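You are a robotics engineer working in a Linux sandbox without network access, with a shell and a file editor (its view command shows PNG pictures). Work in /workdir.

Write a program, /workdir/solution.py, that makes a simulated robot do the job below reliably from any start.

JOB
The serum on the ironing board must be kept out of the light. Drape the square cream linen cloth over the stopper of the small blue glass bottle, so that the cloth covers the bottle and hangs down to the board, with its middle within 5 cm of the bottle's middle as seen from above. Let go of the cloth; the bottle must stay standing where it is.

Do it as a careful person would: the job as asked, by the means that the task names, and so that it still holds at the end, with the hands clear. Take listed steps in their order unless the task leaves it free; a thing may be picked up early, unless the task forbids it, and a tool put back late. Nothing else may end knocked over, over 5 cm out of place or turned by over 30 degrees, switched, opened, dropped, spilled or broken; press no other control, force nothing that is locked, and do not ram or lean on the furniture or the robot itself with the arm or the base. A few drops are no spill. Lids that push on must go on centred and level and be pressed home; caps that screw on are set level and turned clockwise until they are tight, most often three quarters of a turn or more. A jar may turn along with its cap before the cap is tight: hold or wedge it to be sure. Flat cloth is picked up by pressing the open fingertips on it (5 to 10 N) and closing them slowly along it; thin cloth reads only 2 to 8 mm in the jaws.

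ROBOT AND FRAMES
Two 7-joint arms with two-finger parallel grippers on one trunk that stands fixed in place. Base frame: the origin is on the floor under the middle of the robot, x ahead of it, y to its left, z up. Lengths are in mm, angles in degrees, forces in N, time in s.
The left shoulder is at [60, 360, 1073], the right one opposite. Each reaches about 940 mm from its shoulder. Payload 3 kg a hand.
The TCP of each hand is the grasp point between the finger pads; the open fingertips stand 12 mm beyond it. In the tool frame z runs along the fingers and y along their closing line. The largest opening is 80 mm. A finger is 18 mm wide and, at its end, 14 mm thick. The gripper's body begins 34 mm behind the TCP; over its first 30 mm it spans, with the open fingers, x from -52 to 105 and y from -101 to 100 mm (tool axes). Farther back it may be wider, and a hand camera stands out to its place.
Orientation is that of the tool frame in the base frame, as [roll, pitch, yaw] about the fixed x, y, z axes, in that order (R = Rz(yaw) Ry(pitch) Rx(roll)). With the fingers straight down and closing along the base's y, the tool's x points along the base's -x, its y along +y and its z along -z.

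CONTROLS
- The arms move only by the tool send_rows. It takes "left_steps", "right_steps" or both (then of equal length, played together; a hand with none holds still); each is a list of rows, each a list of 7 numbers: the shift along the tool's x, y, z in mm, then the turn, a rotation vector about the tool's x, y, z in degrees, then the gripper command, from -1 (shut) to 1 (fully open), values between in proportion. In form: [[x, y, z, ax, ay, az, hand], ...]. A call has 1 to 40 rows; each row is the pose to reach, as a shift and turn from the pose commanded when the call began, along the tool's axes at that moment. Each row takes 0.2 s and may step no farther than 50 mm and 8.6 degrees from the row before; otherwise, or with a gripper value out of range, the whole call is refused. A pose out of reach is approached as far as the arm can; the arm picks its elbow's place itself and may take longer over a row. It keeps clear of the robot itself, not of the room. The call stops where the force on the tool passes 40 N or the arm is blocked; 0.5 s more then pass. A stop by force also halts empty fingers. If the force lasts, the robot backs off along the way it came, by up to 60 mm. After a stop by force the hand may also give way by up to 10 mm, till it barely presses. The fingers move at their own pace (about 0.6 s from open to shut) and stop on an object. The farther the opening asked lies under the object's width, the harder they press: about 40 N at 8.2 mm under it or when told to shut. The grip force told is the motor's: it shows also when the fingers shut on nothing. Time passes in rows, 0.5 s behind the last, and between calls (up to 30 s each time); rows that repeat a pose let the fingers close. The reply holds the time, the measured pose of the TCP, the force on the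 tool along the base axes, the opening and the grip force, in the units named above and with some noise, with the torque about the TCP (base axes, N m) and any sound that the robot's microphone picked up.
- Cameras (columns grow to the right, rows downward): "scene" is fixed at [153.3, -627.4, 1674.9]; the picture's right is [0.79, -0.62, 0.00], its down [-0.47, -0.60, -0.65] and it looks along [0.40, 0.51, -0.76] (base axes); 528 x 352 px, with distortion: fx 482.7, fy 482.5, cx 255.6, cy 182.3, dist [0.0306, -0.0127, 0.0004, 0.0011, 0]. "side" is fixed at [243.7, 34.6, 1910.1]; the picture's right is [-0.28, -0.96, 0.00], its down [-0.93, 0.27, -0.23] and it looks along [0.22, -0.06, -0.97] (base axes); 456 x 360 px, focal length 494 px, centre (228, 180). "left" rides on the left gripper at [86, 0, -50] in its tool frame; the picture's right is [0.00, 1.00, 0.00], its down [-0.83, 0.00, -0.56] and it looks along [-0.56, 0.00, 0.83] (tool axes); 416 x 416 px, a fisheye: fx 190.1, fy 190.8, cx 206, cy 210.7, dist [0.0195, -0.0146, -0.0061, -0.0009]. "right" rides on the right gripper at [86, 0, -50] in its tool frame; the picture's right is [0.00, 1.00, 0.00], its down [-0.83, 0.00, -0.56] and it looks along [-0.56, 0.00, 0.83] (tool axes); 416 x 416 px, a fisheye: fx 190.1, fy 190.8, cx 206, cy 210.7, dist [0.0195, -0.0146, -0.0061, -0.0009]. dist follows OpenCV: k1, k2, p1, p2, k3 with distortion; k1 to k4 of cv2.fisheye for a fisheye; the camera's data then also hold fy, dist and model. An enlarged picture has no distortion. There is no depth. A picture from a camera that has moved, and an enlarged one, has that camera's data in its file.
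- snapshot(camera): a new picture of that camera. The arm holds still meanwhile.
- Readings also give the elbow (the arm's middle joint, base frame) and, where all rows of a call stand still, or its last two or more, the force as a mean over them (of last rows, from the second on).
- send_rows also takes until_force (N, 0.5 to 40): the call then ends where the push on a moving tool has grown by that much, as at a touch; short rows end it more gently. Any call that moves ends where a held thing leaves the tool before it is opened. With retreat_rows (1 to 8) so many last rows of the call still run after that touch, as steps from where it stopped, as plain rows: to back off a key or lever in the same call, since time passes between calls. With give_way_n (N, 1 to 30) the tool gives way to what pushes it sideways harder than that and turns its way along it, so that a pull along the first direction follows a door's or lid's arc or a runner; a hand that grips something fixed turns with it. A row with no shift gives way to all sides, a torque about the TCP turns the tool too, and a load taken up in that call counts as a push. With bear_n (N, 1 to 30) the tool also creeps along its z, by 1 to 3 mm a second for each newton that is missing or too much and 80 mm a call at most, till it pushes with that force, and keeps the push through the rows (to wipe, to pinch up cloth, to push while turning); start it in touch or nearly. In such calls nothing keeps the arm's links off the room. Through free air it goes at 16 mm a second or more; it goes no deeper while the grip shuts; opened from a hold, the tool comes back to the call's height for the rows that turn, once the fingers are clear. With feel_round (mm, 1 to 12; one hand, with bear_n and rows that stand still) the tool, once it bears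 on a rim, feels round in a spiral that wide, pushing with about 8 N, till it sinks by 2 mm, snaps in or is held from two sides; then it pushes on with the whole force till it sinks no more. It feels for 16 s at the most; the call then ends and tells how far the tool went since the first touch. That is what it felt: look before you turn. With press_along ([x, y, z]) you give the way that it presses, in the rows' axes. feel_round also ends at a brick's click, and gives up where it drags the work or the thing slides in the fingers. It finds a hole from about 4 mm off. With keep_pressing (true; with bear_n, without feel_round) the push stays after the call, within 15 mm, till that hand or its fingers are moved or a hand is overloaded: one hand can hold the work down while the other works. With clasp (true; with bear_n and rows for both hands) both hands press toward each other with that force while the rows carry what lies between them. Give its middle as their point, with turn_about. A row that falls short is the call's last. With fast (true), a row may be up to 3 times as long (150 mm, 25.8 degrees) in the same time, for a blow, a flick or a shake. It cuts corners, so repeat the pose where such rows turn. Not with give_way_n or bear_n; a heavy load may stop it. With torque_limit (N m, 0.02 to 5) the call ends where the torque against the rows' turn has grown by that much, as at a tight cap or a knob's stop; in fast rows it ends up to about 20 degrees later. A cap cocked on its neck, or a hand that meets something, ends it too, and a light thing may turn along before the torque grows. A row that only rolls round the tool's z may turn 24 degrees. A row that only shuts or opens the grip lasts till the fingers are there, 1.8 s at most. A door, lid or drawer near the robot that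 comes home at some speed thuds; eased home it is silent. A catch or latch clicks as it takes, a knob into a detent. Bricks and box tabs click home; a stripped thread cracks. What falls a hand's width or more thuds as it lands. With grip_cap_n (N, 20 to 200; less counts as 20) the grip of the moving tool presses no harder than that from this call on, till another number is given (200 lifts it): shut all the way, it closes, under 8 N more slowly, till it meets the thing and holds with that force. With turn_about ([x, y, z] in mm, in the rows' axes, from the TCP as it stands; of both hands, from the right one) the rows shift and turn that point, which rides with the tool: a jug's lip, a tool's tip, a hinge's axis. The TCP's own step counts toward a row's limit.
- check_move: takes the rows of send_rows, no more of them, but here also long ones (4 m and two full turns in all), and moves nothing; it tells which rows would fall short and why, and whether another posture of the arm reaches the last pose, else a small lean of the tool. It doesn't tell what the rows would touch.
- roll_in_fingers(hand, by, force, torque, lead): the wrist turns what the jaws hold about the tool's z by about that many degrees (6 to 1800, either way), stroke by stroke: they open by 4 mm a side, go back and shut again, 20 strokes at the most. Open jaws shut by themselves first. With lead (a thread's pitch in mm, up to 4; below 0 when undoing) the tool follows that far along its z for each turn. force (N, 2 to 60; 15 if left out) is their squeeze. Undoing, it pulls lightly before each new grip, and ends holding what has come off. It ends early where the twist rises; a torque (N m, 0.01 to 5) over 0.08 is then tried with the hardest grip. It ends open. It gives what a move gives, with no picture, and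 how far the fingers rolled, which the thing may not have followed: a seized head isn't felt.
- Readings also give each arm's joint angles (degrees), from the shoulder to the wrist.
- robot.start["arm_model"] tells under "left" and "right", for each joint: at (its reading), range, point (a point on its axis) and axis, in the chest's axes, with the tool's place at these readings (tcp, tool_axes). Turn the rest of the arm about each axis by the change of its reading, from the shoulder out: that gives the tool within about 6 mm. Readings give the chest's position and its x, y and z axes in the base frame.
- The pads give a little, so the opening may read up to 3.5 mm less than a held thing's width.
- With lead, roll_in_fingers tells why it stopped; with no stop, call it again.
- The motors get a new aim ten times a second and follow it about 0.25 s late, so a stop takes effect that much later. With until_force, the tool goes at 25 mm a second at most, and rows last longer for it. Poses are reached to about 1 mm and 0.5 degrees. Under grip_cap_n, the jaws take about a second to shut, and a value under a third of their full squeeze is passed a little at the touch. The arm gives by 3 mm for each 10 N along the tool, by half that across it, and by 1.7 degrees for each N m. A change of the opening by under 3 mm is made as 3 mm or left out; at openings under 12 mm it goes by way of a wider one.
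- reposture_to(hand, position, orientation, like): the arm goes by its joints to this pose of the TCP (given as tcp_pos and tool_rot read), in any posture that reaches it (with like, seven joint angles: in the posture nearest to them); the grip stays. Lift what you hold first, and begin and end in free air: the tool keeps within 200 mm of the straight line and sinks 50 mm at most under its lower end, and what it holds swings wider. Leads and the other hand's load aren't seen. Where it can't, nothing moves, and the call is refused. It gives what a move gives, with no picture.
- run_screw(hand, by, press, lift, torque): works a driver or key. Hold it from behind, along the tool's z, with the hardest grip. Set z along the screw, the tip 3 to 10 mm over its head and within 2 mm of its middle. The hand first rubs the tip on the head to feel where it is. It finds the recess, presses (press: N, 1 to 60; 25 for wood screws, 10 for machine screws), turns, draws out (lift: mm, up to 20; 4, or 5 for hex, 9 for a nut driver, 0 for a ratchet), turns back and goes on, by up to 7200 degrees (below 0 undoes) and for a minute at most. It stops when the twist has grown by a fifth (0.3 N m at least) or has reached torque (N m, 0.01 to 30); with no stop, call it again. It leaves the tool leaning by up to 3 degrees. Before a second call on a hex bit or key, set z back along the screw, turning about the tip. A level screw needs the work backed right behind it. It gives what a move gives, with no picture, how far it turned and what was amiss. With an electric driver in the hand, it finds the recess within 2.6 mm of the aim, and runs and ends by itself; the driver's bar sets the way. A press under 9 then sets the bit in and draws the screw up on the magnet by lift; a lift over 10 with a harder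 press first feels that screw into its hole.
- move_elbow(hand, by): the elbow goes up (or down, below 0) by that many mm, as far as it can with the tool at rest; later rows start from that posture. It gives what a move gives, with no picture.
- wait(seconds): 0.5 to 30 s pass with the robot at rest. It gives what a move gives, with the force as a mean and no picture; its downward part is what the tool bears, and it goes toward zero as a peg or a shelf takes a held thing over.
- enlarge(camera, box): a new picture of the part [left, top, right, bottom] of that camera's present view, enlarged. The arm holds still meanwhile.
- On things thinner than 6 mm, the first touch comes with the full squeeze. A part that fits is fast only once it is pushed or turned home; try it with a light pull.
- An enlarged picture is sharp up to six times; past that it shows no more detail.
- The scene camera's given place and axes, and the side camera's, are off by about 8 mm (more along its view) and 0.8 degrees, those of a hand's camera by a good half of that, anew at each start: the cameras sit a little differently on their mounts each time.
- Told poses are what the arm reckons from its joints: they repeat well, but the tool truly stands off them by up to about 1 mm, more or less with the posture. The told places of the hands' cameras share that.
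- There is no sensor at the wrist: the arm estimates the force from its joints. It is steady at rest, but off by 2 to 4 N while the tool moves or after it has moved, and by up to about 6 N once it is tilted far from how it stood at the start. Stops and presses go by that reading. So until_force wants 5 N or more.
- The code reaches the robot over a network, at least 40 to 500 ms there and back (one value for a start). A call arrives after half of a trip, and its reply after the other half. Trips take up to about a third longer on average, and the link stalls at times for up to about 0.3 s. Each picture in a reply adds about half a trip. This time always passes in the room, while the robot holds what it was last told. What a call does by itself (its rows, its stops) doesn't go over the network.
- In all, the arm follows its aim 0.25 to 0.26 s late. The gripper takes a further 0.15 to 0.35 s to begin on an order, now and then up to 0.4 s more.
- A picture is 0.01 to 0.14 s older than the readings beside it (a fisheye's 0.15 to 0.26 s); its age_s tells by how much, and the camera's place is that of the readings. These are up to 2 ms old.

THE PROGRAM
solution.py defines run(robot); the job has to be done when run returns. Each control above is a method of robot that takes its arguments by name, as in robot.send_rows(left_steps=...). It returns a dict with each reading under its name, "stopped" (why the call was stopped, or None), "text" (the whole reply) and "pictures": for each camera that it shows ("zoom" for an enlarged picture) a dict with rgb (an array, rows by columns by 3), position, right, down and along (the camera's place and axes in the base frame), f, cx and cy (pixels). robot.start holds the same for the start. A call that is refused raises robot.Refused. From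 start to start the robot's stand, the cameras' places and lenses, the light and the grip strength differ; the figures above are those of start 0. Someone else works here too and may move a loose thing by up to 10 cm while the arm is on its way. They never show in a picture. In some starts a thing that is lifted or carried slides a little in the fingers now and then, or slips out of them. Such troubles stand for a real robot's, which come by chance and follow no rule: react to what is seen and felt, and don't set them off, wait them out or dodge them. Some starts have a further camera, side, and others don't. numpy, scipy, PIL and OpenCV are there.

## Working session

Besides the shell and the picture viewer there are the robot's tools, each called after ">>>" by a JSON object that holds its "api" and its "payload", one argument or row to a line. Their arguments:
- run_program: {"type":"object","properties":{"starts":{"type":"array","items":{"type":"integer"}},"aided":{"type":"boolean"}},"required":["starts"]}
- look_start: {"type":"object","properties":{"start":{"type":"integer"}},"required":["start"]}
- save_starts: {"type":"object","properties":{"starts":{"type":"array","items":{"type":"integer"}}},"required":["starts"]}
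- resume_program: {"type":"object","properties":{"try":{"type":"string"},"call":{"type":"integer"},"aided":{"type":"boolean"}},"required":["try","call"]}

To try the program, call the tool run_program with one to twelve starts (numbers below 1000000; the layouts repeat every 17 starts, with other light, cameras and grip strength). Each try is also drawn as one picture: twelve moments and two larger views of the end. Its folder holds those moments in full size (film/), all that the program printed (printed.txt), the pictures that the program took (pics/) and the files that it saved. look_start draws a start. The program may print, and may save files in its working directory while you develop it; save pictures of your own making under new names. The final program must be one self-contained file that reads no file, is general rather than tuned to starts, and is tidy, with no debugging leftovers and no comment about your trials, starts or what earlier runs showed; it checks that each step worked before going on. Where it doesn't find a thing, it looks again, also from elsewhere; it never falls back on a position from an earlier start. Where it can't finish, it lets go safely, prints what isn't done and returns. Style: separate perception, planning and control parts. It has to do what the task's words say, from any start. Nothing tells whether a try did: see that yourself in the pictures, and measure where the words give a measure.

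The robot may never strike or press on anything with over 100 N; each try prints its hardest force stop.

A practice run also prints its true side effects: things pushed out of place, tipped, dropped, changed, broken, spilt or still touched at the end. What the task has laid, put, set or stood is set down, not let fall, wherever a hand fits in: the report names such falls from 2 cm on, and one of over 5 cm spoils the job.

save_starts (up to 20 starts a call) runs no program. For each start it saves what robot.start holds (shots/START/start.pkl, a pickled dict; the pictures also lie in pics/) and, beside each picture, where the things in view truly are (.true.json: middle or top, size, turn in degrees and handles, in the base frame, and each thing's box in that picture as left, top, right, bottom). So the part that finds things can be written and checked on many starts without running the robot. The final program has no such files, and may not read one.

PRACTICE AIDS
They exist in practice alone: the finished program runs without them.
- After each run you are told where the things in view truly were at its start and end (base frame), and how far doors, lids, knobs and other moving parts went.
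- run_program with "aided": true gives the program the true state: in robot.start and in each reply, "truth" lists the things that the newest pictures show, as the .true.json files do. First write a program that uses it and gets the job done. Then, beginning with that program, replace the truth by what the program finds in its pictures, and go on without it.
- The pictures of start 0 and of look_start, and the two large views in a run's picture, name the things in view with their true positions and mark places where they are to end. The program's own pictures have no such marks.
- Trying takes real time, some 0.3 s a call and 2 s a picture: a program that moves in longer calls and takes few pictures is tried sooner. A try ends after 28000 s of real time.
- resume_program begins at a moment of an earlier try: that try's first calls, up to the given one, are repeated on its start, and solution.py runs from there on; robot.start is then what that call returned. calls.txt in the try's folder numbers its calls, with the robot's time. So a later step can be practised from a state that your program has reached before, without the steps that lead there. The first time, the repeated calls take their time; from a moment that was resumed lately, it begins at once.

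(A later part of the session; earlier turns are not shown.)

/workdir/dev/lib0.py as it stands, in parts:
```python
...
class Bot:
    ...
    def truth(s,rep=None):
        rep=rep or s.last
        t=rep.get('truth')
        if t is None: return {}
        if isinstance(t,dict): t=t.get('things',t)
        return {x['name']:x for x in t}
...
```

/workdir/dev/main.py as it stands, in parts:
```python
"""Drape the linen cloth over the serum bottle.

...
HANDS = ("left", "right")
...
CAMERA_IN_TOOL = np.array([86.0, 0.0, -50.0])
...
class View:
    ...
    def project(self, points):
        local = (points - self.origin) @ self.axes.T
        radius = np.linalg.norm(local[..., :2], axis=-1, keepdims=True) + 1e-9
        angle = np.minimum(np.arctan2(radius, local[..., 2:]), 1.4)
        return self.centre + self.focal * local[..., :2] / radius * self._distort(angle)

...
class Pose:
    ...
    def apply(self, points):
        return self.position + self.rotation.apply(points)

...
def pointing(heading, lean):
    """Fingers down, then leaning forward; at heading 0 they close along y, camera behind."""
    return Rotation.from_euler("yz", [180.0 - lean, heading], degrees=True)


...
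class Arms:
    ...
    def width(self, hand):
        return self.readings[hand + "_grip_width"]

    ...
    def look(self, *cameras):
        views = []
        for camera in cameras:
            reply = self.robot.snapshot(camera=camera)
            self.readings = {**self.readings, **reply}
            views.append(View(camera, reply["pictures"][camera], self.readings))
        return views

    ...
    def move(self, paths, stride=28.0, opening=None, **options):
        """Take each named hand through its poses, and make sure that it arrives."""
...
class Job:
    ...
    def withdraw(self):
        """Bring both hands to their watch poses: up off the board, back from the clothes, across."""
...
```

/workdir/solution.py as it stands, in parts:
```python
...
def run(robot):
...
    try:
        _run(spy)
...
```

```bash
cd /workdir; sed -i 's/size > 34, -ray\[2\] if size > 34/size > 31, -ray[2] if size > 31/; s/sight\[1\] > 34 or/sight[1] > 31 or/; s/"YZ".lower()/"yz"/' dev/main.py
cat > dev/wrap.py <<'E'


# ======== development wrapper ========
import json as _json, traceback as _tb, zlib as _zlib
_run = run
class _Spy:
    def __init__(s, robot):
        s._r = robot; s.start = robot.start; s.Refused = robot.Refused; s.truth = {}; s._note(robot.start); s.last = robot.start; s.n = 0; s.hook = None
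    def _note(s, rep):
        t = rep.get('truth')
        if t:
            if isinstance(t, dict): t = t.get('things', t)
            for x in t: s.truth[x['name']] = x
    def __getattr__(s, name):
        f = getattr(s._r, name)
        def call(**k):
            if s.hook: k = s.hook(name, k) or k
            rep = f(**k); s._note(rep); s.last = rep; s.n += 1
            return rep
        return call
def _js(o):
    if isinstance(o, (np.ndarray, np.floating, np.integer, np.bool_)): return np.round(np.asarray(o, float), 2).tolist()
    return str(o)
def run(robot):
    spy = _Spy(robot); g = globals()
    def log(tag, **k):
        with open('log.txt', 'a') as f:
            f.write(_json.dumps(dict(tag=tag, n=spy.n, t=spy.last.get('time'), w=[spy.last.get(h + '_grip_width') for h in HANDS], cloth=spy.truth.get('linen guest cloth'),
                                     tb=(spy.truth.get('serum bottle') or {}).get('centre'), **k), default=_js) + '\n')
    g['DEBUG'] = log
    g['print'] = lambda *a: log('print', msg=' '.join(map(str, a)))
    rng = np.random.default_rng(_zlib.crc32(repr([robot.start['left_tcp_pos'], robot.start['right_tcp_pos'], robot.start['pictures']['scene']['rgb'][50, 50].tolist()]).encode()))
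    var = _variant(rng, spy) or {}
    g.update(var); log('VAR', var=var)
    try:
        _run(spy)
        if g.get('INSPECT'): _inspect(spy, log)
    except Exception:
        log('CRASH', msg=_tb.format_exc()); raise
_jobs = []
_init = Job.__init__
def _keep(self, robot): _init(self, robot); _jobs.append(self)
Job.__init__ = _keep
def _inspect(spy, log):
    j = _jobs[-1]; b = j.board; j.withdraw(); out = []
    def cam(heading, dist, h, lean):
        R = pointing(heading, lean); a = np.radians(heading)
        return Pose(np.array([j.bottle[0] - dist * np.cos(a), j.bottle[1] - dist * np.sin(a), b.z + h]) - R.apply(CAMERA_IN_TOOL), R)
    def count(v):
        P = np.array([[*(j.bottle + r * np.array([np.cos(a), np.sin(a)])), b.z + h] for a in np.linspace(0, 6.28, 12) for r, h in ((24, -3), (24, 45), (12, 70))])
        m = np.zeros(v.grey.shape, np.uint8); cv2.fillConvexPoly(m, cv2.convexHull(v.project(P).astype(np.int32)), 1)
        return int((v.blue & (m > 0)).sum())
    j.arms.move({'left': [cam(-50, 300, 190, 25), cam(-45, 290, 130, 30)], 'right': [cam(90, 330, 200, 30), cam(90, 290, 90, 35)]})
    out += [count(v) for v in j.arms.look('left', 'right')]
    log('inspect', blue=out)
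E
cat > dev/var.py <<'E'
def _variant(rng, spy):
    return dict(INSPECT=True)
E
cat > dev/build.sh <<'E'
cd /workdir; cat dev/main.py dev/wrap.py dev/var.py > solution.py; python3 -c "import ast;ast.parse(open('solution.py').read())"
E
sh dev/build.sh
cat > dev/res.py <<'E'
import sys,json,glob,numpy as np
r=lambda a:np.round(a).astype(int).tolist()
for d in sorted(glob.glob(f'runs/{sys.argv[1]}_start*'),key=lambda d:int(d.split('start')[1].split('_')[0])):
    f=glob.glob(d+'/log.txt')
    if not f: print(d,'nolog'); continue
    o=d.split('_')[1][5:]+' '
    for l in open(f[0]):
        e=json.loads(l); c=e['cloth']; B=np.array(e['tb'][:2]) if e['tb'] else None; t=e['tag']
        if t=='VAR': o+=str([round(v,1) if isinstance(v,float) else v for k,v in e['var'].items() if k!='INSPECT'])
        elif t=='round': o+='\n   #%d R a%.2f %s'%(e['n'],e['area'],'' if 'not over' in e['faults'][0] else e['faults'])
        elif t=='drag':
            o+=' d(g%d@%d'%(e['gap'],e['along'])
            if c: k=np.array(c['own_corners'])[:,:2]; o+=' e%s'%r(np.array(e['trailing'])-(k[0]+k[3])/2)
            o+=')'
        elif t=='laid': o+=' laid z%d'%e['z']
        elif t=='check':
            o+=' CHK pk%s s%s m%s'%(e['peak'],e['sight'] and round(e['sight'][1]),r(e['middle']))
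            if c: k=np.array(c['own_corners'])[:,:2]-B; o+=' TRUE%s top%d op%.2f tr%s'%(r(np.array(c['centre'][:2])-B),c['top_z']-879,c['lies_open'],r((k[0]+k[3])/2))
        elif t=='print': o+=' <%s t%d>'%(e['msg'][:70].replace('Trying again','TA').replace('Done: the cloth covers the bottle.','Done'),e['t'])
        elif t=='inspect': o+=' blue%s'%e['blue']
        else: o+=' %s %s'%(t,{k:v for k,v in e.items() if k not in('tag','n','t','w','cloth','tb')})
    print(o)
E
```

```text
(no output)
```

>>> {"api": "run_program", "payload": {
  "starts": [101,102,103,104,105,106],
  "aided": true
}}

```text
start 101: the program ran to its end; ended at 53 s after 35 calls; force stops 0; side effects: none; picture: runs/007_start101/film.png
truly, at the start (base frame, mm): linen guest cloth middle [580.0, -137.0, 880.0], its own corners [[720.0, -277.0, 880.0], [720.0, 3.0, 880.0], [440.0, 3.0, 880.0], [440.0, -277.0, 880.0]], 100% lying open; ironing board top top [580.0, -137.0, 879.0], turned -90.0 degrees; serum cap middle [540.0, 100.0, 938.0], turned 90.0 degrees; serum bottle middle [540.0, 100.0, 901.0], turned 90.0 degrees; iron heat dial middle [565.0, 309.0, 939.0], turned to 0.0 degrees (shut 0.0, open 270.0); deodorant cap middle [610.0, -430.0, 969.0], turned 90.0 degrees; iron middle [580.0, 309.0, 936.0], turned -180.0 degrees; deodorant stick middle [610.0, -430.0, 919.0], turned 90.0 degrees; ironing board middle [580.0, -249.0, 439.0], turned -90.0 degrees
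truly, at the end (base frame, mm): linen guest cloth middle [538.0, 108.0, 907.0], its own corners [[682.0, 49.0, 880.0], [556.0, 112.0, 913.0], [533.0, 189.0, 880.0], [445.0, -16.0, 880.0]], 50% lying open; ironing board top top [580.0, -137.0, 879.0], turned -90.0 degrees; iron heat dial middle [565.0, 309.0, 939.0], turned to 0.0 degrees (shut 0.0, open 270.0); serum cap middle [540.0, 100.0, 938.0], turned 90.0 degrees; serum bottle middle [540.0, 100.0, 901.0], turned 90.0 degrees; iron middle [580.0, 309.0, 936.0], turned -180.0 degrees; ironing board middle [580.0, -249.0, 439.0], turned -90.0 degrees; deodorant cap middle [610.0, -430.0, 969.0], turned 90.0 degrees; deodorant stick middle [610.0, -430.0, 919.0], turned 90.0 degrees
truly, parts that move: iron heat dial turns from 0 (shut) to 270 (open) degrees: 0 at the start, 0 to 0 on the way, 0 at the end

start 102: the program crashed; ended at 52 s after 33 calls; force stops 0; side effects: blouse on hanger is still touched; picture: runs/007_start102/film.png
truly, at the start (base frame, mm): linen guest cloth middle [530.0, -88.0, 880.0], its own corners [[670.0, -227.0, 880.0], [670.0, 52.0, 880.0], [390.0, 53.0, 880.0], [390.0, -227.0, 880.0]], 100% lying open; ironing board top top [530.0, -87.0, 879.0], turned -90.0 degrees; iron heat dial middle [515.0, 359.0, 939.0], turned to 0.0 degrees (shut 0.0, open 270.0); deodorant cap middle [560.0, -380.0, 969.0], turned 90.0 degrees; serum cap middle [490.0, 150.0, 938.0], turned 90.0 degrees; ironing board middle [530.0, -200.0, 439.0], turned -90.0 degrees; deodorant stick middle [560.0, -380.0, 919.0], turned 90.0 degrees; iron middle [530.0, 359.0, 936.0], turned -180.0 degrees; serum bottle middle [490.0, 150.0, 901.0], turned 90.0 degrees
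truly, at the end (base frame, mm): linen guest cloth middle [500.0, 163.0, 904.0], its own corners [[648.0, 95.0, 880.0], [479.0, 250.0, 880.0], [378.0, 215.0, 880.0], [417.0, 37.0, 880.0]], 54% lying open; ironing board top top [530.0, -87.0, 879.0], turned -90.0 degrees; iron heat dial middle [515.0, 359.0, 939.0], turned to 0.0 degrees (shut 0.0, open 270.0); serum cap middle [490.0, 150.0, 938.0], turned 90.0 degrees; iron middle [530.0, 359.0, 936.0], turned -180.0 degrees; serum bottle middle [490.0, 150.0, 901.0], turned 90.0 degrees; deodorant cap middle [560.0, -380.0, 969.0], turned 90.0 degrees; ironing board middle [530.0, -200.0, 439.0], turned -90.0 degrees; deodorant stick middle [560.0, -380.0, 919.0], turned 90.0 degrees
truly, parts that move: iron heat dial turns from 0 (shut) to 270 (open) degrees: 0 at the start, 0 to 0 on the way, 0 at the end
Traceback (most recent call last):
  File "solution.py", line 866, in run
    if g.get('INSPECT'): _inspect(spy, log)
                         ~~~~~~~~^^^^^^^^^^
  File "solution.py", line 882, in _inspect
    j.arms.move({'left': [cam(-50, 300, 190, 25), cam(-45, 290, 130, 30)], 'right': [cam(90, 330, 200, 30), cam(90, 290, 90, 35)]})
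    ~~~~~~~~~~~^^^^^^^^^^^^^^^^^^^^^^^^^^^^^^^^^^^^^^^^^^^^^^^^^^^^^^^^^^^^^^^^^^^^^^^^^^^^^^^^^^^^^^^^^^^^^^^^^^^^^^^^^^^^^^^^^^^^
  File "solution.py", line 562, in move
    raise Trouble(f"the {hand} hand fell short of its goal")
<run_path>.Trouble: the right hand fell short of its goal

start 103: the program crashed; ended at 112 s after 72 calls; force stops 0; side effects: none; picture: runs/007_start103/film.png
truly, at the start (base frame, mm): linen guest cloth middle [530.0, -137.0, 880.0], its own corners [[670.0, -277.0, 880.0], [670.0, 3.0, 880.0], [390.0, 3.0, 880.0], [390.0, -277.0, 880.0]], 100% lying open; ironing board top top [530.0, -137.0, 879.0], turned -90.0 degrees; iron heat dial middle [515.0, 309.0, 939.0], turned to 0.0 degrees (shut 0.0, open 270.0); serum cap middle [490.0, 100.0, 938.0], turned 90.0 degrees; serum bottle middle [490.0, 100.0, 901.0], turned 90.0 degrees; iron middle [530.0, 309.0, 936.0], turned -180.0 degrees; deodorant cap middle [560.0, -430.0, 969.0], turned 90.0 degrees; ironing board middle [530.0, -249.0, 439.0], turned -90.0 degrees; deodorant stick middle [560.0, -430.0, 919.0], turned 90.0 degrees; iron plug middle [937.0, 309.0, 920.0], turned -90.0 degrees
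truly, at the end (base frame, mm): linen guest cloth middle [519.0, -10.0, 898.0], its own corners [[616.0, 70.0, 880.0], [529.0, 31.0, 881.0], [446.0, -77.0, 880.0], [516.0, -28.0, 880.0]], 27% lying open; ironing board top top [530.0, -137.0, 879.0], turned -90.0 degrees; serum cap middle [490.0, 100.0, 938.0], turned 90.0 degrees; serum bottle middle [490.0, 100.0, 901.0], turned 90.0 degrees; iron heat dial middle [515.0, 309.0, 939.0], turned to 0.0 degrees (shut 0.0, open 270.0); ironing board middle [530.0, -249.0, 439.0], turned -90.0 degrees; iron middle [530.0, 309.0, 936.0], turned -180.0 degrees; deodorant cap middle [560.0, -430.0, 969.0], turned 90.0 degrees
truly, parts that move: iron heat dial turns from 0 (shut) to 270 (open) degrees: 0 at the start, 0 to 0 on the way, 0 at the end
Traceback (most recent call last):
  File "solution.py", line 866, in run
    if g.get('INSPECT'): _inspect(spy, log)
                         ~~~~~~~~^^^^^^^^^^
  File "solution.py", line 874, in _inspect
    j = _jobs[-1]; b = j.board; j.withdraw(); out = []
                                ~~~~~~~~~~^^
  File "solution.py", line 651, in withdraw
    self.arms.move(paths)
    ~~~~~~~~~~~~~~^^^^^^^
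  File "solution.py", line 562, in move
    raise Trouble(f"the {hand} hand fell short of its goal")
<run_path>.Trouble: the right hand fell short of its goal

start 104: the program ran to its end; ended at 58 s after 35 calls; force stops 0; side effects: none; picture: runs/007_start104/film.png
truly, at the start (base frame, mm): linen guest cloth middle [580.0, -137.0, 880.0], its own corners [[720.0, -277.0, 880.0], [720.0, 3.0, 880.0], [440.0, 3.0, 880.0], [440.0, -277.0, 880.0]], 100% lying open; ironing board top top [580.0, -137.0, 879.0], turned -90.0 degrees; iron heat dial middle [565.0, 309.0, 939.0], turned to 0.0 degrees (shut 0.0, open 270.0); iron middle [580.0, 309.0, 936.0], turned -180.0 degrees; serum cap middle [540.0, 100.0, 938.0], turned 90.0 degrees; serum bottle middle [540.0, 100.0, 901.0], turned 90.0 degrees; deodorant cap middle [610.0, -430.0, 969.0], turned 90.0 degrees; deodorant stick middle [610.0, -430.0, 919.0], turned 90.0 degrees; ironing board middle [580.0, -249.0, 439.0], turned -90.0 degrees; blouse on a hanger middle [610.0, -116.0, 1545.0], turned 91.0 degrees; t-shirt on a hanger middle [673.0, -107.0, 1496.0], turned 89.0 degrees
truly, at the end (base frame, mm): linen guest cloth middle [546.0, 119.0, 904.0], its own corners [[703.0, 50.0, 880.0], [557.0, 192.0, 880.0], [437.0, 189.0, 880.0], [463.0, -6.0, 880.0]], 59% lying open; ironing board top top [580.0, -137.0, 879.0], turned -90.0 degrees; serum cap middle [540.0, 100.0, 938.0], turned 90.0 degrees; serum bottle middle [540.0, 100.0, 901.0], turned 90.0 degrees; iron middle [580.0, 309.0, 936.0], turned -180.0 degrees; ironing board middle [580.0, -249.0, 439.0], turned -90.0 degrees; deodorant cap middle [610.0, -430.0, 969.0], turned 90.0 degrees; deodorant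 stick middle [610.0, -430.0, 919.0], turned 90.0 degrees
truly, parts that move: iron heat dial turns from 0 (shut) to 270 (open) degrees: 0 at the start, 0 to 0 on the way, 0 at the end

start 105: the program crashed; ended at 48 s after 33 calls; force stops 0; side effects: blouse on hanger is still touched; picture: runs/007_start105/film.png
truly, at the start (base frame, mm): linen guest cloth middle [530.0, -88.0, 880.0], its own corners [[670.0, -227.0, 880.0], [670.0, 52.0, 880.0], [390.0, 53.0, 880.0], [390.0, -227.0, 880.0]], 100% lying open; ironing board top top [530.0, -87.0, 879.0], turned -90.0 degrees; iron heat dial middle [515.0, 359.0, 939.0], turned to 0.0 degrees (shut 0.0, open 270.0); serum cap middle [490.0, 150.0, 938.0], turned 90.0 degrees; iron middle [530.0, 359.0, 936.0], turned -180.0 degrees; serum bottle middle [490.0, 150.0, 901.0], turned 90.0 degrees; deodorant cap middle [560.0, -380.0, 969.0], turned 90.0 degrees; deodorant stick middle [560.0, -380.0, 919.0], turned 90.0 degrees; ironing board middle [530.0, -200.0, 439.0], turned -90.0 degrees; blouse on a hanger middle [560.0, -66.0, 1545.0], turned 91.0 degrees; t-shirt on a hanger middle [623.0, -57.0, 1496.0], turned 89.0 degrees; iron plug middle [938.0, 359.0, 920.0], turned -90.0 degrees; shirt on a hanger middle [771.0, -51.0, 1465.0], turned 88.0 degrees
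truly, at the end (base frame, mm): linen guest cloth middle [488.0, 162.0, 907.0], its own corners [[628.0, 72.0, 880.0], [520.0, 271.0, 884.0], [378.0, 227.0, 880.0], [385.0, 41.0, 880.0]], 58% lying open; ironing board top top [530.0, -87.0, 879.0], turned -90.0 degrees; iron heat dial middle [515.0, 359.0, 939.0], turned to 0.0 degrees (shut 0.0, open 270.0); serum cap middle [490.0, 150.0, 938.0], turned 90.0 degrees; iron middle [530.0, 359.0, 936.0], turned -180.0 degrees; serum bottle middle [490.0, 150.0, 901.0], turned 90.0 degrees; deodorant cap middle [560.0, -380.0, 969.0], turned 90.0 degrees; ironing board middle [530.0, -200.0, 439.0], turned -90.0 degrees; deodorant stick middle [560.0, -380.0, 919.0], turned 90.0 degrees
truly, parts that move: iron heat dial turns from 0 (shut) to 270 (open) degrees: 0 at the start, 0 to 0 on the way, 0 at the end
Traceback (most recent call last):
  File "solution.py", line 866, in run
    if g.get('INSPECT'): _inspect(spy, log)
                         ~~~~~~~~^^^^^^^^^^
  File "solution.py", line 882, in _inspect
    j.arms.move({'left': [cam(-50, 300, 190, 25), cam(-45, 290, 130, 30)], 'right': [cam(90, 330, 200, 30), cam(90, 290, 90, 35)]})
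    ~~~~~~~~~~~^^^^^^^^^^^^^^^^^^^^^^^^^^^^^^^^^^^^^^^^^^^^^^^^^^^^^^^^^^^^^^^^^^^^^^^^^^^^^^^^^^^^^^^^^^^^^^^^^^^^^^^^^^^^^^^^^^^^
  File "solution.py", line 562, in move
    raise Trouble(f"the {hand} hand fell short of its goal")
<run_path>.Trouble: the right hand fell short of its goal

start 106: the program ran to its end; ended at 62 s after 36 calls; force stops 0; side effects: none; picture: runs/007_start106/film.png
truly, at the start (base frame, mm): linen guest cloth middle [530.0, -138.0, 880.0], its own corners [[670.0, -277.0, 880.0], [670.0, 2.0, 880.0], [390.0, 3.0, 880.0], [390.0, -277.0, 880.0]], 100% lying open; ironing board top top [530.0, -137.0, 879.0], turned -90.0 degrees; iron heat dial middle [515.0, 309.0, 939.0], turned to 0.0 degrees (shut 0.0, open 270.0); serum cap middle [490.0, 100.0, 938.0], turned 90.0 degrees; iron middle [530.0, 309.0, 936.0], turned -180.0 degrees; serum bottle middle [490.0, 100.0, 901.0], turned 90.0 degrees; deodorant cap middle [560.0, -430.0, 969.0], turned 90.0 degrees; deodorant stick middle [560.0, -430.0, 919.0], turned 90.0 degrees; ironing board middle [530.0, -250.0, 439.0], turned -90.0 degrees
truly, at the end (base frame, mm): linen guest cloth middle [500.0, 129.0, 906.0], its own corners [[653.0, 55.0, 880.0], [520.0, 182.0, 880.0], [447.0, 209.0, 880.0], [409.0, 10.0, 880.0]], 57% lying open; ironing board top top [530.0, -137.0, 879.0], turned -90.0 degrees; iron heat dial middle [515.0, 309.0, 939.0], turned to 0.0 degrees (shut 0.0, open 270.0); serum cap middle [490.0, 100.0, 938.0], turned 90.0 degrees; serum bottle middle [490.0, 100.0, 901.0], turned 90.0 degrees; iron middle [530.0, 309.0, 936.0], turned -180.0 degrees; ironing board middle [530.0, -250.0, 439.0], turned -90.0 degrees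; deodorant cap middle [560.0, -430.0, 969.0], turned 90.0 degrees; deodorant stick middle [560.0, -430.0, 919.0], turned 90.0 degrees
truly, parts that move: iron heat dial turns from 0 (shut) to 270 (open) degrees: 0 at the start, 0 to 0 on the way, 0 at the end
```

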